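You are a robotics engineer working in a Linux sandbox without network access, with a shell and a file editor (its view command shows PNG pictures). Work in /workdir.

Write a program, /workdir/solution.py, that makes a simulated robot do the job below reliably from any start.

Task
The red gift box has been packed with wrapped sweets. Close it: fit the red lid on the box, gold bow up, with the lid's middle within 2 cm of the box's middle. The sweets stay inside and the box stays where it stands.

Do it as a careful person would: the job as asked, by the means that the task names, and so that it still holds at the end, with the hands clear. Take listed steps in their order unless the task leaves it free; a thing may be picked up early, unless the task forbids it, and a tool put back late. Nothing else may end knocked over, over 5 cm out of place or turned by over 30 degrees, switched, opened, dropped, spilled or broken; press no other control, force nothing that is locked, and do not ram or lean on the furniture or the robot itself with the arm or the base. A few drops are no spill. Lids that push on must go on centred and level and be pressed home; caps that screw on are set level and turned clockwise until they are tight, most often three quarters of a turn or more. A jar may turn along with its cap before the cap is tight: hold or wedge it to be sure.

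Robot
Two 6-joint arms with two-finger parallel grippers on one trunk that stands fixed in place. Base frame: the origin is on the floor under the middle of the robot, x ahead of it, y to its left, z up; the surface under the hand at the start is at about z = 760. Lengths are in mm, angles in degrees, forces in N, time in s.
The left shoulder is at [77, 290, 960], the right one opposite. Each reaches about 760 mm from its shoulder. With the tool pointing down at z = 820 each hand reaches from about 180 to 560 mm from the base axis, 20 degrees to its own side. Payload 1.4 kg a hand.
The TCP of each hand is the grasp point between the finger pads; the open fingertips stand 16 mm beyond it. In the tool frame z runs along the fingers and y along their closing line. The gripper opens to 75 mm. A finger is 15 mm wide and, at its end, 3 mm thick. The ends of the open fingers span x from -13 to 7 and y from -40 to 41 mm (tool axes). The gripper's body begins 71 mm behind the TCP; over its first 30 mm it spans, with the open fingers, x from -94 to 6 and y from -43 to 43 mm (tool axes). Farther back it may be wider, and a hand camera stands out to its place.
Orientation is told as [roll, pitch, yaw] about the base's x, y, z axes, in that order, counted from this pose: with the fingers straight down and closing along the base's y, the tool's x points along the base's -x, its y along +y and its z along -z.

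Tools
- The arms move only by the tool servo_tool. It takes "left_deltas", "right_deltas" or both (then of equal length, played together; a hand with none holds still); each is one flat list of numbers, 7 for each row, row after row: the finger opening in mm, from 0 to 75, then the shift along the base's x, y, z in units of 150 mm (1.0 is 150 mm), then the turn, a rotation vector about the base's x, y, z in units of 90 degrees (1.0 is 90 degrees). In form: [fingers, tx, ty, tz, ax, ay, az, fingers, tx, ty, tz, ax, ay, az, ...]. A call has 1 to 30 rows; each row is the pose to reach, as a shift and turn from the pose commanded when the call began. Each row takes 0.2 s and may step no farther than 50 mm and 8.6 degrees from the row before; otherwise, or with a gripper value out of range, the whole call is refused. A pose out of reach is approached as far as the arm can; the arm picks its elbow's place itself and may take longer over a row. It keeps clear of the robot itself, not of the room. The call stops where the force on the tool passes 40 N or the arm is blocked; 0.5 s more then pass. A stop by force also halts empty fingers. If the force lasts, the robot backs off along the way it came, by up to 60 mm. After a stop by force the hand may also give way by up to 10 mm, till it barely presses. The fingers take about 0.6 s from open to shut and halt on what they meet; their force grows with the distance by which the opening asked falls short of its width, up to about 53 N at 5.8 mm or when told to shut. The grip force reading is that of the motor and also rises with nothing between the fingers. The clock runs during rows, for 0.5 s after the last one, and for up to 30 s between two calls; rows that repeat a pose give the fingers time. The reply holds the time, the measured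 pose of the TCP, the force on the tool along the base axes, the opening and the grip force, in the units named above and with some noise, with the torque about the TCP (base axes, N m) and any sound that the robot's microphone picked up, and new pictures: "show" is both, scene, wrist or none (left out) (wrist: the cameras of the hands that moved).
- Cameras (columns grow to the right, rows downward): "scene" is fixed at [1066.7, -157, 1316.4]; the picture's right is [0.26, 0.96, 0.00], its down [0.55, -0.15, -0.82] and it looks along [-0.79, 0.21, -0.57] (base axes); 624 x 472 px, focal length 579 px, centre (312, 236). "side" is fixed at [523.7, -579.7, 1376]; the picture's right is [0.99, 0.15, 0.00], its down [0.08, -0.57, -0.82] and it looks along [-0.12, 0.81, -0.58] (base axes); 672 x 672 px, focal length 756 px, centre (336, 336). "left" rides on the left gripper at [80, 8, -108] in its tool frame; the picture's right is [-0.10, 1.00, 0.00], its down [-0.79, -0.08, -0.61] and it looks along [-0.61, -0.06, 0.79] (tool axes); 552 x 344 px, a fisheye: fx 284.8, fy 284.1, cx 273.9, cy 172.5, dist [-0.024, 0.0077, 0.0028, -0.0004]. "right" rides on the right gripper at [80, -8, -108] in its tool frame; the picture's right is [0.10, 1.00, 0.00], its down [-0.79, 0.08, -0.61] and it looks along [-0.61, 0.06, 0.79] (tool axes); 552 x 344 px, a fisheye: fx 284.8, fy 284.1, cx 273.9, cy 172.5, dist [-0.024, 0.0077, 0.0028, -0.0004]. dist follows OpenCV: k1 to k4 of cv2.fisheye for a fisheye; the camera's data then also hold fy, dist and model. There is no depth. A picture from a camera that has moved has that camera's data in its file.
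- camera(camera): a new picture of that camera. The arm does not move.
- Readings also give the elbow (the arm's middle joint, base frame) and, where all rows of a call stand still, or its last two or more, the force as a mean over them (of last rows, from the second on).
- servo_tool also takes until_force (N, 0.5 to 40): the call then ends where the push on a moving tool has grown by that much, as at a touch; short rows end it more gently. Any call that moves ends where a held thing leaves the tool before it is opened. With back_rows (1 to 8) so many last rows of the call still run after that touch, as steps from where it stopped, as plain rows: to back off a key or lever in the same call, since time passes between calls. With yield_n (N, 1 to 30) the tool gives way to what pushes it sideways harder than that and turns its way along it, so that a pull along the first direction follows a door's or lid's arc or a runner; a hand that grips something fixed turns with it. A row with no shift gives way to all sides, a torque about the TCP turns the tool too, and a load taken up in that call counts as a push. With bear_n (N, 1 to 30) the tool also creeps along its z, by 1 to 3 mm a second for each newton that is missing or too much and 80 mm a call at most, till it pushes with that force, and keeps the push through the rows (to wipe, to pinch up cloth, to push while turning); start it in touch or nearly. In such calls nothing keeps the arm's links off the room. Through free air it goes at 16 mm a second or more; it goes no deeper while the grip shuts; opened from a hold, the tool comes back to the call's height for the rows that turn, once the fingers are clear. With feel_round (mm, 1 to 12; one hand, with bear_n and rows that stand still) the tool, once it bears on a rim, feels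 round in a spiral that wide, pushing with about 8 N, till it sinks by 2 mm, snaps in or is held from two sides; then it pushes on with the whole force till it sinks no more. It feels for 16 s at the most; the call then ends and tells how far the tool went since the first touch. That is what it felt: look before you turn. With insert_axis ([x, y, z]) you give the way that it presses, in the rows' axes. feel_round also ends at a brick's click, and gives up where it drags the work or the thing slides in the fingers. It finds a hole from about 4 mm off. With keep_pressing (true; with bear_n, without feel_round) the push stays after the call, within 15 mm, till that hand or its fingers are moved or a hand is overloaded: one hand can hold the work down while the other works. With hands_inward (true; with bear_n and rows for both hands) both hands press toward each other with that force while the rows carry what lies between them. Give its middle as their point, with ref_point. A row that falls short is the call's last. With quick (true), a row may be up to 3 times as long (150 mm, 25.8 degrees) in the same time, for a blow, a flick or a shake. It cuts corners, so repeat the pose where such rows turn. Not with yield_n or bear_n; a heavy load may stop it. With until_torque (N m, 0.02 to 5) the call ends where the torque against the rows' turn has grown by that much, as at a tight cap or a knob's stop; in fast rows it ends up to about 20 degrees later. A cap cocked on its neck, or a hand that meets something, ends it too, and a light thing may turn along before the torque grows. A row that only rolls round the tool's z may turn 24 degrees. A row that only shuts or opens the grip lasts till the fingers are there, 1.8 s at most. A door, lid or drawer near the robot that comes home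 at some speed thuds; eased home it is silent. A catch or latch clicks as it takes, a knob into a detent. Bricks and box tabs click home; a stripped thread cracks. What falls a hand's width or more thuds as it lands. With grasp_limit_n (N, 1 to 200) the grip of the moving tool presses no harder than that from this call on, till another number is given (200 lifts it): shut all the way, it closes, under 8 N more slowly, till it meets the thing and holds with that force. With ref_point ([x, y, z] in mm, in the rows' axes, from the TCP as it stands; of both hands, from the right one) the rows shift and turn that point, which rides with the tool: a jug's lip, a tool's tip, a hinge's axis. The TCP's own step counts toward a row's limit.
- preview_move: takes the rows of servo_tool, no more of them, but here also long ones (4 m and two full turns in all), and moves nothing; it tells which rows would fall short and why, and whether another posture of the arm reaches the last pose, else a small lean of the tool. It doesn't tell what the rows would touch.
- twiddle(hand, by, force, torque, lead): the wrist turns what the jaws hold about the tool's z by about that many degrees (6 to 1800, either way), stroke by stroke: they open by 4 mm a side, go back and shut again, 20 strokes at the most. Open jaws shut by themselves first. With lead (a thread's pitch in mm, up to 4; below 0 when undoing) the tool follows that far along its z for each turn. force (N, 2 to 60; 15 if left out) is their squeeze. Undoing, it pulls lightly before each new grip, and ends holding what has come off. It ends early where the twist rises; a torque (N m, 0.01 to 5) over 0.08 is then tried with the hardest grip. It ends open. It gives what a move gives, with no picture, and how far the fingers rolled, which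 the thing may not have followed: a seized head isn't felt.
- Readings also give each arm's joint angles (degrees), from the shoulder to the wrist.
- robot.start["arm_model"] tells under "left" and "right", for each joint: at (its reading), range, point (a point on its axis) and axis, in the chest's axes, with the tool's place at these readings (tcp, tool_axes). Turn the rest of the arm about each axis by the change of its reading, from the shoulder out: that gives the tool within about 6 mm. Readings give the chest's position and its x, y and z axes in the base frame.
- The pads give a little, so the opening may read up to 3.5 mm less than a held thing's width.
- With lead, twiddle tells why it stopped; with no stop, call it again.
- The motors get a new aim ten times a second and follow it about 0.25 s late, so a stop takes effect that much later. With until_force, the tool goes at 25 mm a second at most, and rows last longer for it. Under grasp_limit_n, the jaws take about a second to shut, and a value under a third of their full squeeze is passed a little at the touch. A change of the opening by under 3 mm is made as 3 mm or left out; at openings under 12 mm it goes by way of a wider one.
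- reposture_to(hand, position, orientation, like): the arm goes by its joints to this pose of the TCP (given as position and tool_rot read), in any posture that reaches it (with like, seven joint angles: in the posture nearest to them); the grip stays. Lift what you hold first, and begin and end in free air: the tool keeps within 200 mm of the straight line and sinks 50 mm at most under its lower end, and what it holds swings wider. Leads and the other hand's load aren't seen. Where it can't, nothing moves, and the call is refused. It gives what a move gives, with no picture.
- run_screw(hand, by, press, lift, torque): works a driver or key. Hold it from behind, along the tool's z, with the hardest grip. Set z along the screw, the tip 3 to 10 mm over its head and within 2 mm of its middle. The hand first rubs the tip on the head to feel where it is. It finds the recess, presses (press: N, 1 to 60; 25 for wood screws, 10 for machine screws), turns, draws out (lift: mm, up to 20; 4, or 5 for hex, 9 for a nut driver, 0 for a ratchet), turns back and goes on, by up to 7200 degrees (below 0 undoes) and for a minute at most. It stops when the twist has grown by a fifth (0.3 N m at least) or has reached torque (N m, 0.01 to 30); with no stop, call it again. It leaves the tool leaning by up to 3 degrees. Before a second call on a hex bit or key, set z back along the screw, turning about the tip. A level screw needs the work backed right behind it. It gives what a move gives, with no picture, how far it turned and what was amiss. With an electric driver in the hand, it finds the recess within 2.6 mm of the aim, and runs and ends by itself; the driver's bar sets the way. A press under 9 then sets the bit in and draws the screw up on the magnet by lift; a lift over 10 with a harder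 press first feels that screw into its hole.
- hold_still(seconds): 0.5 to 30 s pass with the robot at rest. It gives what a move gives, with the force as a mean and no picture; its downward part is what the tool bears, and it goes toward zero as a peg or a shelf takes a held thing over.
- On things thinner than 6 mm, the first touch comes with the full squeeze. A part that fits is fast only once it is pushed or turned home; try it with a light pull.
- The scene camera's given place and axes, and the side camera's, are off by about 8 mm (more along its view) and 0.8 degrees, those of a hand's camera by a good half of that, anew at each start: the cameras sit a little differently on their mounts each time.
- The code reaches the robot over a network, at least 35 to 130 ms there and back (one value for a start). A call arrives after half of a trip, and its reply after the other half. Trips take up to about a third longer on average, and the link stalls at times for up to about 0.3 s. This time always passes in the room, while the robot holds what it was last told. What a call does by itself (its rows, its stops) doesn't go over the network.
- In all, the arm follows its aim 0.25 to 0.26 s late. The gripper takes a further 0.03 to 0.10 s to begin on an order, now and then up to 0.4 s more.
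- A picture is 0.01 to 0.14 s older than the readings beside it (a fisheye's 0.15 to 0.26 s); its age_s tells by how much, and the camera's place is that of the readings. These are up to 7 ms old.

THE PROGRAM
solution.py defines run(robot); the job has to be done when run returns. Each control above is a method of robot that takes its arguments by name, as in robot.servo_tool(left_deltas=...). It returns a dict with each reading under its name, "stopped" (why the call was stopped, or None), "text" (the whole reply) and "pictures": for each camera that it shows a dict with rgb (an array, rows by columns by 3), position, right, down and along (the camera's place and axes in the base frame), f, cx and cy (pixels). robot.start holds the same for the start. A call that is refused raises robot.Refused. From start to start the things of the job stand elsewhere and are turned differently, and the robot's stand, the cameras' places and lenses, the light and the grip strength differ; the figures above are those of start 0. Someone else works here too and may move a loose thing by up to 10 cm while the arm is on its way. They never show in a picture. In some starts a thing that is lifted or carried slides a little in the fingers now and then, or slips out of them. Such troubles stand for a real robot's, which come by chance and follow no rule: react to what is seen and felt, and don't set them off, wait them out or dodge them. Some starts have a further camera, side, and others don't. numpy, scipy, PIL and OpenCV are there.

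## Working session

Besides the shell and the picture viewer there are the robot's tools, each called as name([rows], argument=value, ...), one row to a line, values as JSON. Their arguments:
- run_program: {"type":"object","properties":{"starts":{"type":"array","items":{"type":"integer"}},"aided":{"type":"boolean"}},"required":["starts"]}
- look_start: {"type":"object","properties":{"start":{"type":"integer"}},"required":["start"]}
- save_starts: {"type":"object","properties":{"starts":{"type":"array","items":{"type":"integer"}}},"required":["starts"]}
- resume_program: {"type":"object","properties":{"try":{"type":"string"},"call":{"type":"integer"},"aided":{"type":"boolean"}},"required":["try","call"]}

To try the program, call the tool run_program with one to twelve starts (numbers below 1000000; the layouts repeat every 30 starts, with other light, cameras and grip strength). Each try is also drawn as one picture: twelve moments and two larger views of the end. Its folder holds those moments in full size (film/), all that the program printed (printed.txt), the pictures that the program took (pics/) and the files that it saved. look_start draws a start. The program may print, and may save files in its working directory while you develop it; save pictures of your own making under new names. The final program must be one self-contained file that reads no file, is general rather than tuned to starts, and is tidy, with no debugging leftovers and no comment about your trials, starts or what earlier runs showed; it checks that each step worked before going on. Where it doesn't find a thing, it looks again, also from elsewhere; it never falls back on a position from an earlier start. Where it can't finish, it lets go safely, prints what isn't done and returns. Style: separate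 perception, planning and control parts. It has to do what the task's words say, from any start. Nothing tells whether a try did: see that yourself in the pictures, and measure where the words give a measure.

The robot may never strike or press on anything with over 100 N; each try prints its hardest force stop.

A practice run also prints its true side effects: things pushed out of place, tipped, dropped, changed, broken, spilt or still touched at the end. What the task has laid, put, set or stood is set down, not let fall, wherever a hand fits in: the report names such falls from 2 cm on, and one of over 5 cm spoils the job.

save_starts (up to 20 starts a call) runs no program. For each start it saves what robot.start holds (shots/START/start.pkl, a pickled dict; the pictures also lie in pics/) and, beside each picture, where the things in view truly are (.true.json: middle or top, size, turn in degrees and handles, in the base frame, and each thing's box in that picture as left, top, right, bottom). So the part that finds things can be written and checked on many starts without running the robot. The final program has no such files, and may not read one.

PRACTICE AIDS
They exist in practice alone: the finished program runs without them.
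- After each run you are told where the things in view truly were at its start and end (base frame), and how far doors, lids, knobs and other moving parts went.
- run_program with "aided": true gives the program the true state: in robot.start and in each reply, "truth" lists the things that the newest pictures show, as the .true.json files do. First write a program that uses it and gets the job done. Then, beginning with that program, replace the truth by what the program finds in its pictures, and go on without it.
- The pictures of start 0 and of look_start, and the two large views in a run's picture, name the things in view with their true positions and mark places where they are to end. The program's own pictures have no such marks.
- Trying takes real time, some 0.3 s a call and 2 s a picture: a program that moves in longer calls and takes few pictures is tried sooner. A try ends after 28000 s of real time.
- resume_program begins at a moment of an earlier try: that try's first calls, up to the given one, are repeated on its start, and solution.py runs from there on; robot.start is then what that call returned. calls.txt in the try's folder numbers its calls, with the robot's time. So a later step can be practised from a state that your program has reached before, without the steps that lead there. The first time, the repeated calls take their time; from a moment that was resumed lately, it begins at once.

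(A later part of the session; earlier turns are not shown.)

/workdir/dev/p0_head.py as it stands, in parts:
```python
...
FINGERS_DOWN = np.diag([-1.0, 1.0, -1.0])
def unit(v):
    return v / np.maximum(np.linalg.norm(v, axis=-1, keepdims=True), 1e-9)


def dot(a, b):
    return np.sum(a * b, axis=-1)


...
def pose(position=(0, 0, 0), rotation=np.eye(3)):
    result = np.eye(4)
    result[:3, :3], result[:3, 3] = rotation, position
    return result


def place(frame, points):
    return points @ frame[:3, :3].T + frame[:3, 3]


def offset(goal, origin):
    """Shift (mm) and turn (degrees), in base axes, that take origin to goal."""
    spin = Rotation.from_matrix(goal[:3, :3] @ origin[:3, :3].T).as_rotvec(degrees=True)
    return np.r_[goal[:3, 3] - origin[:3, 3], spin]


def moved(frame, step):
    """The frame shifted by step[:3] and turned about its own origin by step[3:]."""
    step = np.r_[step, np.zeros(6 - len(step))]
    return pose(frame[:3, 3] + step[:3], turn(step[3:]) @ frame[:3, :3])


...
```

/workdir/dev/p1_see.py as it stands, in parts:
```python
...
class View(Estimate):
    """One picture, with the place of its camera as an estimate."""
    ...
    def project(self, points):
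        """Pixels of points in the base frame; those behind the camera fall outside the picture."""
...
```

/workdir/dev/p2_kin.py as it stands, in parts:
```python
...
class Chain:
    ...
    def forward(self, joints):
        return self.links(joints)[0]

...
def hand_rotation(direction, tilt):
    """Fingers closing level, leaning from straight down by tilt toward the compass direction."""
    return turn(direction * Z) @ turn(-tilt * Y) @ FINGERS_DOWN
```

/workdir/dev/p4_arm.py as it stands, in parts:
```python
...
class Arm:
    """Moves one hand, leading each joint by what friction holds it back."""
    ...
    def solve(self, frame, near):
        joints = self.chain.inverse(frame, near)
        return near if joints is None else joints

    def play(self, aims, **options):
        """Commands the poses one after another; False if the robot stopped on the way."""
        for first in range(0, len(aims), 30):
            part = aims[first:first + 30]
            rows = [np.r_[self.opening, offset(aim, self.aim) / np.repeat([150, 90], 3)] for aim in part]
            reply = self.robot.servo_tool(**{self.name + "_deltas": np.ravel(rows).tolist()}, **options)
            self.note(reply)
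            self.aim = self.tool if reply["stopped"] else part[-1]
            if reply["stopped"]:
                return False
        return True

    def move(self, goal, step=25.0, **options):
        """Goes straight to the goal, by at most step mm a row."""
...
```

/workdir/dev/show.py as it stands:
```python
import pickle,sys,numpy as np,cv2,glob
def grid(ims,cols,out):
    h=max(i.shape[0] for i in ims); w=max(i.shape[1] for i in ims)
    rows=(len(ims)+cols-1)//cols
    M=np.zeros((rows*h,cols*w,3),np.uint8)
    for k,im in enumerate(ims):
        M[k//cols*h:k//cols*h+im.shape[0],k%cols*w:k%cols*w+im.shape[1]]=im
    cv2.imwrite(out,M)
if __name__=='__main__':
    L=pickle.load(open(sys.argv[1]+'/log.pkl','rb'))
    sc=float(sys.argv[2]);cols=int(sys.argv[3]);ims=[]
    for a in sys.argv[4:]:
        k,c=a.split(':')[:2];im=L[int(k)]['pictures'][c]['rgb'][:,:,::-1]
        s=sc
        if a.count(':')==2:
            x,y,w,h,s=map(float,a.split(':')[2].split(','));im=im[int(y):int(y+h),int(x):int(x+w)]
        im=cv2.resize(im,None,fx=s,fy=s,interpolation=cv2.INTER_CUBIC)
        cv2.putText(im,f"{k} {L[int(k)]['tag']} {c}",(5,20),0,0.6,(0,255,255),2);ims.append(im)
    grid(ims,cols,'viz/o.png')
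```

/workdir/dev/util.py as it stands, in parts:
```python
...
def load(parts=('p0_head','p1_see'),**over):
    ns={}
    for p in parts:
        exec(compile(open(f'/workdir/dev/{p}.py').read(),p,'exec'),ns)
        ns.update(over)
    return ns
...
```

run_program(starts=[0], aided=true)

```text
start 0: the program ran to its end; ended at 6 s after 4 calls; force stops 0; side effects: none; picture: runs/006_start0/film.png
truly, at the start (base frame, mm): box lid middle [624.0, 67.0, 786.0], turned 142.0 degrees; gift box middle [440.0, 0.0, 791.0], turned -90.0 degrees; wrapped sweet middle [401.0, 15.0, 772.0], turned -90.0 degrees; wrapped sweet middle [427.0, -15.0, 772.0], turned -90.0 degrees; wrapped sweet middle [453.0, 15.0, 772.0], turned -90.0 degrees; wrapped sweet middle [479.0, -15.0, 772.0], turned -90.0 degrees
truly, at the end (base frame, mm): box lid middle [624.0, 67.0, 786.0], turned 142.0 degrees; gift box middle [440.0, 0.0, 791.0], turned -90.0 degrees; wrapped sweet middle [401.0, 15.0, 772.0], turned -90.0 degrees; wrapped sweet middle [453.0, 15.0, 772.0], turned -90.0 degrees; wrapped sweet middle [427.0, -15.0, 772.0], turned -90.0 degrees; wrapped sweet middle [479.0, -15.0, 772.0], turned -90.0 degrees; gold fir sprig middle [813.0, 69.0, 834.0], turned -138.0 degrees; glitter bauble middle [749.0, -163.0, 775.0], turned 41.0 degrees; frosted craft berry middle [788.0, -89.0, 768.0], turned -104.0 degrees; hot glue stick middle [747.0, -257.0, 834.0], turned 11.0 degrees
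_z': [760.0, 812.0]}, {'name': 'gift box', 'centre': [440.0, 0.0, 791.0], 'size': [121.0, 121.0, 62.0], 'yaw': -90.0, 'tilt': 0, 'foot_top_z': [760.0, 822.0]}, {'name': 'wrapped sweet', 'centre': [401.0, 15.0, 772.0], 'size': [61.0, 21.0, 16.0], 'yaw': -90.0, 'tilt': 0, 'foot_top_z': [764.0, 780.0]}, {'name': 'wrapped sweet', 'centre': [427.0, -15.0, 772.0], 'size': [61.0, 21.0, 16.0], 'yaw': -90.0, 'tilt': 0, 'foot_top_z': [764.0, 780.0]}, {'name': 'wrapped sweet', 'centre': [453.0, 15.0, 772.0], 'size': [61.0, 21.0, 16.0], 'yaw': -90.0, 'tilt': 0, 'foot_top_z': [764.0, 780.0]}, {'name': 'wrapped sweet', 'centre': [479.0, -15.0, 772.0], 'size': [61.0, 21.0, 16.0], 'yaw': -90.0, 'tilt': 0, 'foot_top_z': [764.0, 780.0]}], 'pictures': {}}
t: 2.1
left_position: [408.5, 30.3, 964.0]
left_tool_rot: [0.0, -30.4, 0.0]
left_wrist_force: [-2.7, 5.2, -2.4]
left_torque: [0.0, 0.04, -0.09]
left_grip_width: 75.0
left_grip_force: 0.0
left_joint angles: [41.7, 23.0, 0.0, 82.0, 51.3, 109.7, 37.6]
left_elbow: [151.9, 218.1, 1203.1]
left hand out of reach, approached as far as the arm can: row 7 (row 7: the arm would meet the other arm; short by 19.0 mm and 4.0 degrees)
right_position: [309.9, -122.0, 968.8]
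right_tool_rot: [0.5, -0.1, 0.2]
right_wrist_force: [0.3, -1.1, 0.9]
right_torque: [0.05, -0.01, 0.03]
right_grip_width: 75.0
right_grip_force: 0.1
right_joint angles: [31.0, 15.4, 0.0, 89.6, 74.7, 89.6, 30.8]
right_elbow: [137.1, -254.0, 1215.0]
left joints allow a turn about the tool's z of: [0.0, -80.0]
chest position: [0.1, -0.3, 960.2]
chest axes: [[1.0, 0.0, 0.0], [0.0, 1.0, 0.0], [0.0, 0.0, 1.0]]
['stopped', 'text', 't', 'left_position', 'left_tool_rot', 'left_wrist_force', 'left_torque', 'left_grip_width', 'left_grip_force', 'left_joint angles', 'left_elbow', 'left hand out of reach, approached as far as the arm can', 'right_position', 'right_tool_rot', 'right_wrist_force', 'right_torque', 'right_grip_width', 'right_grip_force', 'right_joint angles', 'right_elbow', "left joints allow a turn about the tool's z of", 'chest position', 'chest axes', 'truth', 'pictures']
 mv [  20.2 -177.9   11.2   -0.5    0.    19.8] miss [-0.9  0.1  1.8 -0.4 -0.4  0.1] | dq [-28.3  -6.8   5.8   1.4   0.4 -48.1] lead [-0.2 -0.8 -0.6  0.4  0.4 -0.4] qerr [ 0.3 -0.5  0.1  0.   0.4  0.2]
t: 5.8
left_position: [408.5, 30.2, 964.2]
left_tool_rot: [-0.1, -30.4, 0.0]
left_wrist_force: [-1.6, 2.4, 0.3]
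left_mean force: [-1.7, 2.64, -0.78]
left_torque: [-0.01, 0.06, -0.02]
left_grip_width:
```

```bash
cd /workdir; cat $(ls -d runs/* | tail -1)/printed.txt | sed 's/  */ /g' | head -3 | cut -c1-1200
```

```text
{'stopped': None, 'text': 'left hand would fall short: row 7, 8 (row 7: the arm would meet the other arm; short by 16.0 mm and 3.0 degrees; no clear posture reaches the last pose from here; it does with the tool turned by [-11.0, 0.0, -10.0] degrees about the base axes)', 'left hand would fall short': 'row 7, 8 (row 7: the arm would meet the other arm; short by 16.0 mm and 3.0 degrees; no clear posture reaches the last pose from here; it does with the tool turned by [-11.0, 0.0, -10.0] degrees about the base axes)', 'truth': [{'name': 'box lid', 'centre': [624.0, 67.0, 786.0], 'size': [129.0, 129.0, 52.0], 'yaw': 142.0, 'tilt': 0, 'foot_top_z': [760.0, 812.0]}, {'name': 'gift box', 'centre': [440.0, 0.0, 791.0], 'size': [121.0, 121.0, 62.0], 'yaw': -90.0, 'tilt': 0, 'foot_top_z': [760.0, 822.0]}, {'name': 'wrapped sweet', 'centre': [401.0, 15.0, 772.0], 'size': [61.0, 21.0, 16.0], 'yaw': -90.0, 'tilt': 0, 'foot_top_z': [764.0, 780.0]}, {'name': 'wrapped sweet', 'centre': [427.0, -15.0, 772.0], 'size': [61.0, 21.0, 16.0], 'yaw': -90.0, 'tilt': 0, 'foot_top_z': [764.0, 780.0]}, {'name': 'wrapped sweet', 'centre': [453.0, 15.0, 772.0], 'size': [61.0, 21.0, 16.0], 'yaw': -90.0, 'tilt':
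t: 2.1
left_position: [408.5, 30.3, 964.0]
```

```bash
cd /workdir; python3 - <<'E'
s=open('dev/p4_arm.py').read()
s=s.replace("""            self.aim = self.tool if reply["stopped"] else part[-1]
            if reply["stopped"]:
                return False
""","""            if reply["stopped"] or "out of reach" in reply["text"]:
                print("STOP", reply["stopped"], [k for k in reply["text"].split("\\n") if "reach" in k])
                self.aim = self.tool
                return False
            self.aim = part[-1]
""")
open('dev/p4_arm.py','w').write(s)
E
cat > dev/e3.py <<'E'
def run(robot):
    A=Arm(robot,'left');B=Arm(robot,'right')
    B.move(pose([380,-230,980],hand_rotation(60,10)))
    G=pose([440,0,960],hand_rotation(0,40))
    A.move(G)
    rnd=np.random.default_rng(1)
    for k in range(4):
        G=moved(pose([440,0,930],hand_rotation(0,40)),rnd.normal(size=6)*[4,4,4,2,2,2])
        A.move(G,8);A.move(G,8)
        G=moved(G,[0,0,-15]);A.move(G,4)
    print('far')
    G=pose([600,67,900],hand_rotation(-38,40));A.move(G)
    print(np.round(offset(A.chain.forward(np.array(A.dbg['joint angles'])[A.chain.turning]),A.tool),1))
    for k in range(3):
        G=moved(pose([620,67,880],hand_rotation(-38,42)),rnd.normal(size=6)*[3,3,4,2,2,2])
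        A.move(G,8);A.move(G,8)
        G=moved(G,[0,0,-25]);A.move(G,5)
    print('\n'*1500)
E
cat dev/p0_head.py dev/p2_kin.py dev/p4_arm.py dev/e3.py > solution.py
```

```text
(no output)
```

run_program(starts=[0], aided=true)

```text
start 0: the program ran to its end; ended at 38 s after 24 calls; force stops 0; side effects: none; picture: runs/007_start0/film.png
truly, at the start (base frame, mm): box lid middle [624.0, 67.0, 786.0], turned 142.0 degrees; gift box middle [440.0, 0.0, 791.0], turned -90.0 degrees; wrapped sweet middle [401.0, 15.0, 772.0], turned -90.0 degrees; wrapped sweet middle [427.0, -15.0, 772.0], turned -90.0 degrees; wrapped sweet middle [453.0, 15.0, 772.0], turned -90.0 degrees; wrapped sweet middle [479.0, -15.0, 772.0], turned -90.0 degrees
truly, at the end (base frame, mm): box lid middle [624.0, 67.0, 786.0], turned 142.0 degrees; gift box middle [440.0, 0.0, 791.0], turned -90.0 degrees; wrapped sweet middle [479.0, -15.0, 772.0], turned -90.0 degrees; wrapped sweet middle [453.0, 15.0, 772.0], turned -90.0 degrees; gold fir sprig middle [813.0, 69.0, 834.0], turned -138.0 degrees; wrapped sweet middle [427.0, -15.0, 772.0], turned -90.0 degrees; wrapped sweet middle [401.0, 15.0, 772.0], turned -90.0 degrees; frosted craft berry middle [788.0, -89.0, 768.0], turned -104.0 degrees; glitter bauble middle [809.0, -78.0, 775.0], turned 173.0 degrees; glitter bauble middle [749.0, -163.0, 775.0], turned 41.0 degrees; wooden star middle [772.0, -144.0, 765.0], turned -170.0 degrees; velvet boot ornament middle [876.0, 69.0, 826.0], turned -138.0 degrees; wooden star middle [815.0, -104.0, 765.0], turned -158.0 degrees; drum ornament middle [845.0, -72.0, 773.0], turned -25.0 degrees; frosted craft berry middle [809.0, -123.0, 768.0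], turned -29.0 degrees; bell ornament middle [858.0, -107.0, 778.0], turned 27.0 degrees
0.2  0.7 -1.3  0.7  0.2 -0.5] qerr [-0.1  0.6 -1.7  0.9 -0.  -0.2]
 mv [-2.5 -0.  -3.4  0.   0.3  0.1] miss [-0.7  1.4 -5.4  0.1  0.5  0.3] | dq [ 0.1 -0.6  1.7 -0.9  0.   0.2] lead [ 0.2 -0.8  0.2 -0.3  0.2  0.4] qerr [-0.1  0.3  0.5 -0.3  0.1  0.2]
 mv [  0.7  -1.4 -19.6  -0.1  -0.5  -0.3] miss [ 0.2 -0.5  1.1  0.  -0.2  0. ] | dq [ 0.1  0.2  4.3 -5.  -0.1 -0.2] lead [ 0.3  0.3 -0.2 -0.1  0.1 -0.3] qerr [ 0.1 -0.1  0.1 -0.1  0.1  0. ]
 mv [-8.1 -1.1 26.1 -3.9 -3.5 -2.8] miss [-0.3 -0.9  1.3 -0.  -0.2  0.1] | dq [-0.6 -8.2 11.8 -8.1 -4.  -1.1] lead [-0.1 -1.  -0.2  0.  -0.1 -0.3] qerr [ 0.1 -0.2  0.2 -0.2  0.2  0.1]
 mv [ 0.3  0.9 -1.3  0.   0.2 -0.1] miss [-1.1 -0.4  0.  -0.  -0.1 -0.1] | dq [-0.1  0.2 -0.2  0.2 -0.2 -0.1] lead [-0.2  0.4 -0.1  0.  -0.2 -0.4] qerr [ 0.1 -0.3  0.5 -0.3 -0.  -0. ]
 mv [  1.1   0.4 -25.    0.    0.1   0.1] miss [ 0.7 -1.   4.3 -0.  -0.3 -0.1] | dq [-0.1  1.7  2.7 -4.3  0.   0. ] lead [-0.2  0.6 -0.3  0.1 -0.2 -0.4] qerr [ 0.1 -0.2 -0.5  0.4  0.1 -0. ]
```

```bash
cd /workdir; cat $(ls -d runs/* | tail -1)/printed.txt | sed 's/  */ /g' | grep . | sed 's/.*miss/miss/'
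```

```text
miss [-0.3 0.2 2.1 0.1 -0. 0.1] | dq [-16.9 -3.1 0.3 -3.9 -6.8 -76.3] lead [-0.2 -0.8 -0.6 0.4 -0.4 -0.4] qerr [ 0. -0.1 -0.3 0.4 -0.1 -0.1]
miss [ 1.3 -0.6 0. -0.1 -0.3 -0.1] | dq [ 13.6 11.9 -9.5 -33.1 26.4 6.3] lead [ 0.2 0.8 -0.6 -0.4 0.4 -0.4] qerr [-0. 0.1 0.1 -0.5 0.1 -0.2]
miss [-2.4 2.2 -4.1 0.7 0.6 -0.5] | dq [-1.5 0.3 5.6 -5.4 -3.1 1.4] lead [-0.2 0.8 0.6 -0.1 -0.4 -0. ] qerr [-0. 0. 0.7 -0.1 -0.2 -0.6]
miss [ 0.8 0.6 -2.1 0.2 0. 0. ] | dq [ 0. -0. -0.7 0.1 0.2 0.6] lead [-0.2 0.8 -0.6 -0.1 0.4 0.4] qerr [-0.1 0.3 0.1 -0.2 0.1 -0.1]
miss [-0.4 -0.1 -0.8 0.1 0. 0.2] | dq [ 0.1 0.4 2.4 -2.9 -0.1 0.1] lead [-0.1 0.8 0.1 -0.1 -0.3 0.5] qerr [0.1 0.1 0. 0.1 0.2 0.2]
miss [-0.2 0.1 0.8 0.1 -0.1 -0. ] | dq [ 1.7 -0.3 -2.9 3.9 3.8 -0.4] lead [ 0.2 -0.8 -0.7 0.4 0.3 -0.4] qerr [ 0. -0. -0.1 0.2 0.1 -0. ]
miss [-0.3 -0.7 0.1 -0.2 0. -0.2] | dq [-0. 0. 0.1 -0.2 -0.1 0. ] lead [ 0.2 -0.8 0.1 -0.1 -0.5 -0.4] qerr [ 0. -0.1 0.1 -0.1 -0.2 -0.1]
miss [-1.2 0.1 0.3 0. 0.1 -0.2] | dq [-0. 0.7 2.4 -3. 0.2 0.1] lead [ 0.2 0.7 0.1 -0. 0.2 -0.3] qerr [ 0. -0.2 0.1 0.1 -0.1 -0.1]
miss [-1.1 -0.1 -2.2 -0. 0.1 0.1] | dq [ 0.3 -0.2 -2.3 2.1 -0.2 -1.5] lead [ 0.2 -0.8 -0.6 0.3 -0.3 -0.4] qerr [ 0.1 0. 0.4 -0.2 0. 0.3]
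miss [ 0.8 0.3 0.3 -0. -0.1 0. ] | dq [-0.1 -0. -0.4 0.2 -0. -0.3] lead [-0.2 -0.8 -0.9 0.5 -0.3 -0.6] qerr [-0.1 0. -0. -0.1 0. -0.1]
miss [ 0.7 -0.2 -0.9 0.2 0.2 -0.5] | dq [ 0.1 0.7 2.5 -3. -0. 0.1] lead [ 0.1 0.8 -0. -0.1 -0.3 -0.5] qerr [-0.1 0.3 -0.3 0. -0.3 -0.5]
miss [-1. -0.1 -0.9 0.1 0. -0. ] | dq [-0.6 0.2 -5.4 7.3 -1.4 4. ] lead [-0.1 0.6 -0.9 0.6 -0.3 0.3] qerr [ 0.1 -0. 0.3 -0.1 0.1 0.1]
miss [-0.1 -0.2 0.8 -0. -0.1 -0.1] | dq [-0.1 0. -0.3 0.1 -0.1 -0.1] lead [-0.2 0.7 -1. 0.6 -0.4 0.2] qerr [ 0. -0.1 0. -0. 0. -0. ]
miss [-1. 0.4 -0.5 -0.1 -0. 0.1] | dq [-0. 0.7 2.5 -3.1 -0. 0. ] lead [-0.2 0.6 0.2 -0.1 -0.4 0.3] qerr [ 0. -0.2 0.5 -0.3 -0. 0.2]
far
miss [ 1.9 1.4 0.8 -0.2 -0.4 0.1] | dq [-22.9 19.6 -26.9 -3.3 -36.3 -52.9] lead [-0.2 0.8 -1.1 0.7 -0.4 -0.5] qerr [-0.2 -0.2 0.4 -0.7 -0.2 -0.1]
[-0. 0.1 -0.1 -0. 0.1 -0.1]
miss [-3.4 0.6 0.1 0.3 0.9 -0.3] | dq [-0. 2.8 0.6 -5. -0.9 1.2] lead [ 0. 0.9 -0.2 1. -0.3 0.3] qerr [ 0. -0. -0.4 1.4 -0.2 -0.2]
miss [-2.9 1.4 -5.8 0.6 0.8 0.1] | dq [-0. 0. 0.4 -1.4 0.2 0.2] lead [-0. 1. 0.1 -0. 0.3 0.4] qerr [ 0.1 0.2 0.4 0.3 0.3 -0. ]
miss [ 1.2 -0.9 -0.1 -0.2 0. 0.2] | dq [-0.1 1.1 2.9 -5. -0.3 0. ] lead [-0.1 1. -0.2 -0.2 -0.2 0.4] qerr [ 0. 0.3 -0.5 0.1 -0. 0.3]
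miss [ 2.5 0. 3.4 -0. -0.3 -0.1] | dq [ 0.6 6. -18.4 15.5 4.3 -1.9] lead [ 0.2 0.7 -1.3 0.7 0.2 -0.5] qerr [-0.1 0.6 -1.7 0.9 -0. -0.2]
miss [-0.7 1.4 -5.4 0.1 0.5 0.3] | dq [ 0.1 -0.6 1.7 -0.9 0. 0.2] lead [ 0.2 -0.8 0.2 -0.3 0.2 0.4] qerr [-0.1 0.3 0.5 -0.3 0.1 0.2]
miss [ 0.2 -0.5 1.1 0. -0.2 0. ] | dq [ 0.1 0.2 4.3 -5. -0.1 -0.2] lead [ 0.3 0.3 -0.2 -0.1 0.1 -0.3] qerr [ 0.1 -0.1 0.1 -0.1 0.1 0. ]
miss [-0.3 -0.9 1.3 -0. -0.2 0.1] | dq [-0.6 -8.2 11.8 -8.1 -4. -1.1] lead [-0.1 -1. -0.2 0. -0.1 -0.3] qerr [ 0.1 -0.2 0.2 -0.2 0.2 0.1]
miss [-1.1 -0.4 0. -0. -0.1 -0.1] | dq [-0.1 0.2 -0.2 0.2 -0.2 -0.1] lead [-0.2 0.4 -0.1 0. -0.2 -0.4] qerr [ 0.1 -0.3 0.5 -0.3 -0. -0. ]
miss [ 0.7 -1. 4.3 -0. -0.3 -0.1] | dq [-0.1 1.7 2.7 -4.3 0. 0. ] lead [-0.2 0.6 -0.3 0.1 -0.2 -0.4] qerr [ 0.1 -0.2 -0.5 0.4 0.1 -0. ]
```

```bash
cd /workdir; cat > dev/fing2.py <<'E'
from util import *
globals().update(load(('p0_head','p1_see','p2_kin')))
from scipy import ndimage
import collections
res=collections.defaultdict(list);cloud=collections.defaultdict(list)
for h in('left','right'):
  for i in range(40):
    s=pickle.load(open(f'shots/{i}/start.pkl','rb'));p=s['pictures'][h];v=View(h,p,[1]*6)
    T=pose(s[h+'_position'],Rotation.from_euler('xyz',s[h+'_tool_rot'],degrees=True).as_matrix()@FINGERS_DOWN)
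    M=np.linalg.inv(T)@v.told
    g=cv2.GaussianBlur(p['rgb'].astype(np.float32).max(2),(0,0),.7)
    f=0 if h=='right' else 1   # the finger that stands over bare table
    fg=np.median(g[200:240,(150 if f==0 else 370):(180 if f==0 else 400)]);bg=np.median(g[100:200,(210 if f==0 else 300):(250 if f==0 else 325)])
    m=g<(fg+bg)/2
    m=cv2.morphologyEx(m.astype(np.uint8),cv2.MORPH_OPEN,np.ones((2,2),np.uint8))
    m[:105]=0;m[215:]=0;m[:,:110]=0;m[:,440:]=0
    lab,n=ndimage.label(m);m=lab==lab[205,180 if f==0 else 370]
    c=max(cv2.findContours((g*0+m).astype(np.uint8),cv2.RETR_EXTERNAL,cv2.CHAIN_APPROX_NONE)[0],key=len)[:,0].astype(float)
    c=c[c[:,1]<205]-0.5
    ap=c[c[:,1]<=c[:,1].min()+.1].mean(0)
    K=np.array([[p['f'],0,p['cx']-.5],[0,p['fy'],p['cy']-.5],[0,0,1]])
    def ray(u): 
        n=cv2.fisheye.undistortPoints(np.array(u,float).reshape(-1,1,2),K,np.array(p['dist']))[:,0];return np.c_[n,np.ones(len(n))]@M[:3,:3].T
    sg=-1 if f==0 else 1
    o=M[:3,3]
    r=ray(ap)[0];res[h].append(np.r_[ap,o+r*(16-o[2])/r[2]])
    rows=np.unique(c[:,1]);inner=np.array([[(max if f==0 else min)(c[c[:,1]==y,0])+(.5 if f==0 else -.5),y] for y in rows]);outer=np.array([[(min if f==0 else max)(c[c[:,1]==y,0])-(.5 if f==0 else -.5),y] for y in rows])
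    for k in(3,10,20,30,45,60):
        if k<len(rows):
            cloud[h,'in',k].append(inner[k]);cloud[h,'out',k].append(outer[k])
  a=np.array(res[h]);print(h,'apex',np.median(a,0).round(1),np.std(a,0).round(1),1.48*np.median(abs(a-np.median(a,0)),0).round(1))
  for k in(3,10,20,30,45,60):
    ri=ray(np.median(cloud[h,'in',k],0))[0];ro=ray(np.median(cloud[h,'out',k],0))[0]
    print(k,'inner on y=37.5',(o+ri*(sg*37.5-o[1])/ri[1]).round(1),'inner on x=-7',(o+ri*(-7-o[0])/ri[0]).round(1),'outer on x=5',(o+ro*(5-o[0])/ro[0]).round(1))
E
python3 dev/fing2.py; python3 dev/show.py runs/003_start0 1 3 2:left:150,120,80,90,6 2:left:310,105,80,90,6 3:side:460,390,70,70,8
```

```text
left apex [352.2 131.5   7.   41.2  16. ] [28.2 11.6  6.4 15.8  0. ] [9.176 7.4   4.736 5.328 0.   ]
3 inner on y=37.5 [ 9.5 37.5  8.3] inner on x=-7 [-7.  44.4 35.7] outer on x=5 [ 5.  43.8 15.2]
10 inner on y=37.5 [ 6.  37.5  7.5] inner on x=-7 [-7.  42.6 27.9] outer on x=5 [ 5.  45.4  8.1]
20 inner on y=37.5 [-0.5 37.5  8.4] inner on x=-7 [-7.  39.8 17.8] outer on x=5 [ 5.  46.5 -1. ]
30 inner on y=37.5 [-5.1 37.5  6.1] inner on x=-7 [-7.  38.2  8.7] outer on x=5 [ 5.  48.7 -9.3]
45 inner on y=37.5 [-13.8  37.5   4.8] inner on x=-7 [-7.  35.4 -3.4] outer on x=5 [  5.   53.5 -20.8]
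60 inner on y=37.5 [-18.3  37.5  -2. ] inner on x=-7 [ -7.   34.1 -14.2] outer on x=5 [  5.   57.4 -31. ]
right apex [199.2 133.    6.  -38.6  16. ] [5.  5.  3.3 2.7 0. ] [4.736 5.18  3.7   3.108 0.   ]
3 inner on y=37.5 [  3.4 -37.5  18.1] inner on x=-7 [ -7.  -41.5  35.2] outer on x=5 [  5. -41.  15.]
10 inner on y=37.5 [ -0.5 -37.5  17.4] inner on x=-7 [ -7.  -39.9  27.5] outer on x=5 [  5.  -42.    8.1]
20 inner on y=37.5 [ -6.1 -37.5  16.2] inner on x=-7 [ -7.  -37.8  17.5] outer on x=5 [  5.  -43.9  -1. ]
30 inner on y=37.5 [-10.  -37.5  12.5] inner on x=-7 [ -7.  -36.5   8.5] outer on x=5 [  5.  -45.5  -9.2]
45 inner on y=37.5 [-16.6 -37.5   7.9] inner on x=-7 [ -7.  -34.6  -3.6] outer on x=5 [  5.  -50.2 -20.5]
60 inner on y=37.5 [-21.1 -37.5   0.9] inner on x=-7 [ -7.  -33.4 -14.3] outer on x=5 [  5.  -55.2 -30.7]
```

View /workdir/viz/o.png

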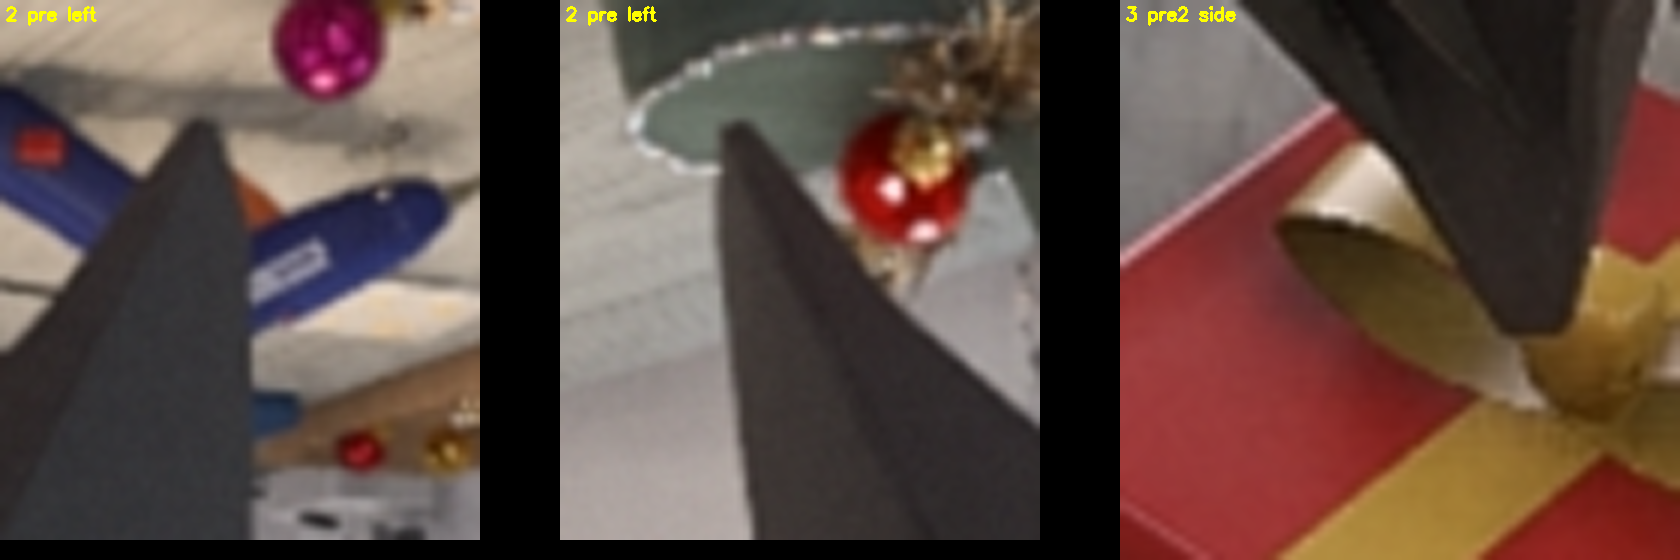

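```bash
cd /workdir; cat > dev/p1b_mount.py <<'E'


# Outline of a fingertip as its hand's camera sees it: tool x, y outward from the pad, tool z.
FINGER_OUTLINE = np.array([(-15, 0, -19), (-2, 0, 16), (5, 0, 16), (5, 3, 16), (5, 7.5, -7), (5, 18.5, -30)], float)


def locate_fingers(view, tool, opening):
    """Where the tool is in the axes of its own camera, from the dark fingers in the picture."""
    starts, spans = FINGER_OUTLINE[:-1], np.diff(FINGER_OUTLINE, axis=0)
    samples = [(start + span * k / count, span) for start, span in zip(starts, spans)
               for count in [int(np.ceil(np.linalg.norm(span) / 2))] for k in np.arange(count) + 0.5]
    points, tangents = np.array(samples).transpose(1, 0, 2)
    points = np.vstack([(points + opening / 2 * Y) * [1, side, 1] for side in (1, -1)])
    tangents = np.vstack([side * unit(tangents) * [1, side, 1] for side in (1, -1)])
    points, tangents = place(tool, points), tangents @ tool[:3, :3].T
    outward = unit(view.project(points + tangents) - view.project(points))[:, ::-1] * [1, -1]
    light = np.log(cv2.GaussianBlur(view.picture["rgb"].max(axis=2).astype(np.float32), (0, 0), 0.8) + 20)

    shift = np.zeros(3)
    for step, gap in ((1.5, 2.5), (0.5, 1.2), (0.2, 1.0)):
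        shifts = shift + step * np.mgrid[-7:8, -7:8, -7:8].reshape(3, -1).T
        pixels = view.project(points + shifts[:, None])
        outside, inside = (cv2.remap(light, (pixels + k * gap * outward).astype(np.float32), None, cv2.INTER_LINEAR)
                           for k in (1, -1))
        scores = np.tanh(3 * (outside - inside)).mean(axis=1) - 2e-4 * dot(shifts, shifts)
        shift = shifts[scores.argmax()]
    view.dbg = (points + shift, outward, scores.max(), shift, light)
    return np.linalg.inv(view.pose) @ moved(tool, shift)
E
cat > dev/fing3.py <<'E'
from util import *
ns=load(('p0_head','p1_see','p1b_mount'));globals().update(ns)
np.set_printoptions(suppress=True,linewidth=200)
sh={};rs={};ims=[]
for h in('left','right'):
  sh[h]=[];rs[h]=[];sc=[]
  for i in range(40):
    s=pickle.load(open(f'shots/{i}/start.pkl','rb'));v=View(h,s['pictures'][h],[1]*6)
    T=pose(s[h+'_position'],Rotation.from_euler('xyz',s[h+'_tool_rot'],degrees=True).as_matrix()@FINGERS_DOWN)
    locate_fingers(v,T,75);P,n,score,shift,light=v.dbg;sh[h].append(T[:3,:3].T@shift);sc.append(score)
    px=v.project(P);st=np.arange(-5,5.1,.25)
    pr=cv2.remap(np.exp(light),(px[:,None]+st[:,None]*n[:,None]).astype(np.float32),None,cv2.INTER_CUBIC)
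    g=pr[:,4:]-pr[:,:-4];rs[h].append(st[2:-2][g.argmax(1)])
    if i in(0,5):
        im=cv2.resize(v.picture['rgb'][:,:,::-1],None,fx=3,fy=3,interpolation=cv2.INTER_CUBIC)
        for p in px: cv2.circle(im,tuple(np.round((p+.5)*3).astype(int)),1,(0,255,0),-1)
        ims.append(im[330:720,390:1260])
  print(h,np.mean(sh[h],0).round(1),np.std(sh[h],0).round(1),np.abs(sh[h]).max(0).round(1),np.sort(sc)[[0,1,2,20]].round(2));print(np.median(rs[h],0).reshape(2,-1)[:,::2].round(1))
grid(ims,2,'viz/o.png')
E
python3 dev/fing3.py
```

```text
left [-1.2 -0.2  1.3] [4.3 3.6 4.1] [12.9  8.8 10. ] [0.41 0.41 0.42 0.48]
[[ 4.2  3.8  3.5  3.2  2.8  2.1  1.5  1.   0.5 -0.8 -1.  -1.   1.8  1.6  1.8  1.5  1.5  1.5  1.2  0.2 -0.5 -0.8 -1.  -1.2 -1.8]
 [ 3.2  4.5  4.5  4.5  4.5  4.   3.2  2.2  1.5 -0.2 -0.5 -0.8  1.8  1.5  1.5  1.5  1.5  1.4  1.2  0.2  0.  -0.2 -0.6 -1.  -1.4]]
right [-0.9  1.3  2.3] [3.9 2.4 4.3] [ 9.7  6.8 13.2] [0.45 0.46 0.47 0.56]
[[ 2.1  2.5  4.5  4.5  4.5  4.2  3.4  2.5  1.8  0.4 -0.4 -0.2  1.9  1.2  1.2  1.5  1.5  1.2  1.2  0.2 -0.1 -0.2 -0.5 -1.  -1.2]
 [ 3.8  3.4  3.2  2.9  2.2  1.9  1.2  0.5  0.  -1.  -1.2 -1.4  1.8  1.8  1.8  1.8  1.8  1.5  1.5  0.2 -0.4 -0.5 -1.  -1.2 -1.8]]
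```

View /workdir/viz/o.png

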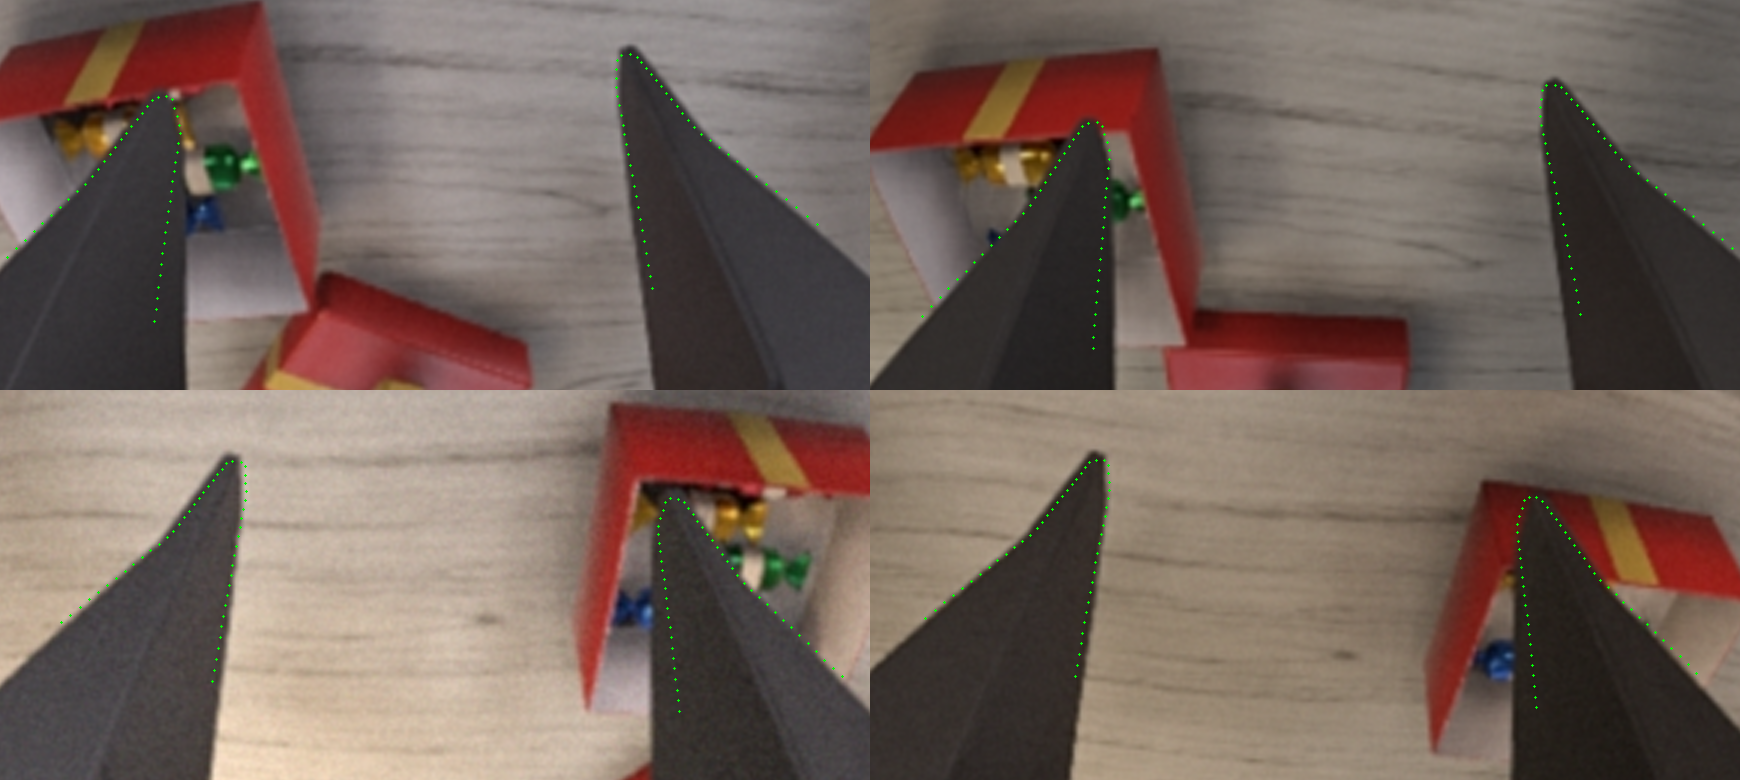

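```bash
cd /workdir; cat > dev/fing4.py <<'E'
from util import *
ns=load(('p0_head','p1_see','p1b_mount'));globals().update(ns)
from scipy.optimize import least_squares
np.set_printoptions(suppress=True,linewidth=200)
D=[]
for h in('left','right'):
  for i in range(40):
    s=pickle.load(open(f'shots/{i}/start.pkl','rb'));v=View(h,s['pictures'][h],[1]*6)
    D.append((v,pose(s[h+'_position'],Rotation.from_euler('xyz',s[h+'_tool_rot'],degrees=True).as_matrix()@FINGERS_DOWN)))
def outline(p): return np.array([(p[0],0,-8),(p[1],0,16),(p[2],0,16),(p[2],p[3],16),(p[2]+1,p[4],p[5]),(p[2]+2,p[6],-30)])
p=np.array([-20,-1,5,3,8,-7,18.])
for it in range(4):
    ns['FINGER_OUTLINE']=outline(p);obs=[];sc=[]
    for v,T in D:
        locate_fingers(v,T,75);P,n,score,shift,light=v.dbg;sc.append(score)
        px=v.project(P);st=np.arange(-5,5.1,.25)
        pr=cv2.remap(np.exp(light),(px[:,None]+st[:,None]*n[:,None]).astype(np.float32),None,cv2.INTER_CUBIC)
        g=pr[:,4:]-pr[:,:-4];obs.append((px+st[2:-2][g.argmax(1)][:,None]*n,n,shift,g.max(1)>6))
    O=outline(p);counts=[int(np.ceil(np.linalg.norm(s)/2)) for s in np.diff(O,axis=0)]
    def res(x,S):
        O=outline(x);P=np.array([a+s*(k+.5)/c for a,s,c in zip(O[:-1],np.diff(O,axis=0),counts) for k in range(c)])
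        P=np.vstack([(P+37.5*Y)*[1,sd,1] for sd in(1,-1)])
        return np.array([dot(v.project(place(T,P)+sh)-m,n)*ok for (v,T),(m,n,_,ok),sh in zip(D,obs,S)])
    S=np.array([o[2] for o in obs])
    for k in range(6):
        r=res(p,S);w=1/(1+(r/.7)**2)
        Jp=np.stack([(res(p+.01*e,S)-r)/.01 for e in np.eye(7)],-1);Js=np.stack([(res(p,S+.01*e)-r)/.01 for e in np.eye(3)],-1)
        H=np.eye(7)*.01;g=np.zeros(7);keep=[]
        for j in range(len(D)):
            A=np.linalg.inv((Js[j].T*w[j])@Js[j]+np.eye(3)*.03);B=(Js[j].T*w[j])@Jp[j];a=-(Js[j].T*w[j])@r[j]-.03*S[j]
            H+=(Jp[j].T*w[j])@Jp[j]-B.T@A@B;g+=-(Jp[j].T*w[j])@r[j]-B.T@A@a;keep.append((A,B,a))
        dp=np.linalg.solve(H,g);p=p+dp;S=S+np.array([A@(a-B@dp) for A,B,a in keep])
    St=np.array([T[:3,:3].T@s for (v,T),s in zip(D,S)])
    print(p.round(1),np.median(abs(r)).round(2),np.sort(sc)[[0,1,2,40]].round(2),St[:40].mean(0).round(1),St[40:].mean(0).round(1),St.std(0).round(1),abs(St).max(0).round(1), np.abs(S-np.array([o[2] for o in obs])).max(0).round(1))
print(outline(p).round(1))
E
python3 dev/fing4.py
```

```text
[-24.7  -5.    5.7   2.9   7.2 -11.2  13.5] 0.22 [0.53 0.54 0.55 0.64] [-0.1  0.  -0.6] [0.1 1.  0.3] [4. 3. 4.] [12.1  8.8 11.7] [2.5 0.3 2.1]
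[-24.3  -5.5   6.    2.8   7.  -11.8  13.4] 0.22 [0.68 0.68 0.7  0.81] [-0.1  0.  -0.6] [0.1 1.  0.3] [4. 3. 4.] [11.9  8.8 11.7] [0.4 0.1 1.4]
[-24.3  -5.5   6.    2.8   7.  -12.   13.4] 0.22 [0.68 0.69 0.7  0.81] [-0.1  0.  -0.6] [0.1 1.  0.3] [4. 3. 4.] [11.9  8.8 11.6] [0.2 0.2 1.7]
[-24.3  -5.6   6.1   2.8   7.  -12.   13.4] 0.22 [0.68 0.69 0.7  0.81] [-0.1  0.  -0.6] [0.1 1.  0.3] [4. 3. 4.] [11.9  8.8 11.6] [0.3 0.2 1.4]
[[-24.3   0.   -8. ]
 [ -5.6   0.   16. ]
 [  6.1   0.   16. ]
 [  6.1   2.8  16. ]
 [  7.1   7.  -12. ]
 [  8.1  13.4 -30. ]]
```

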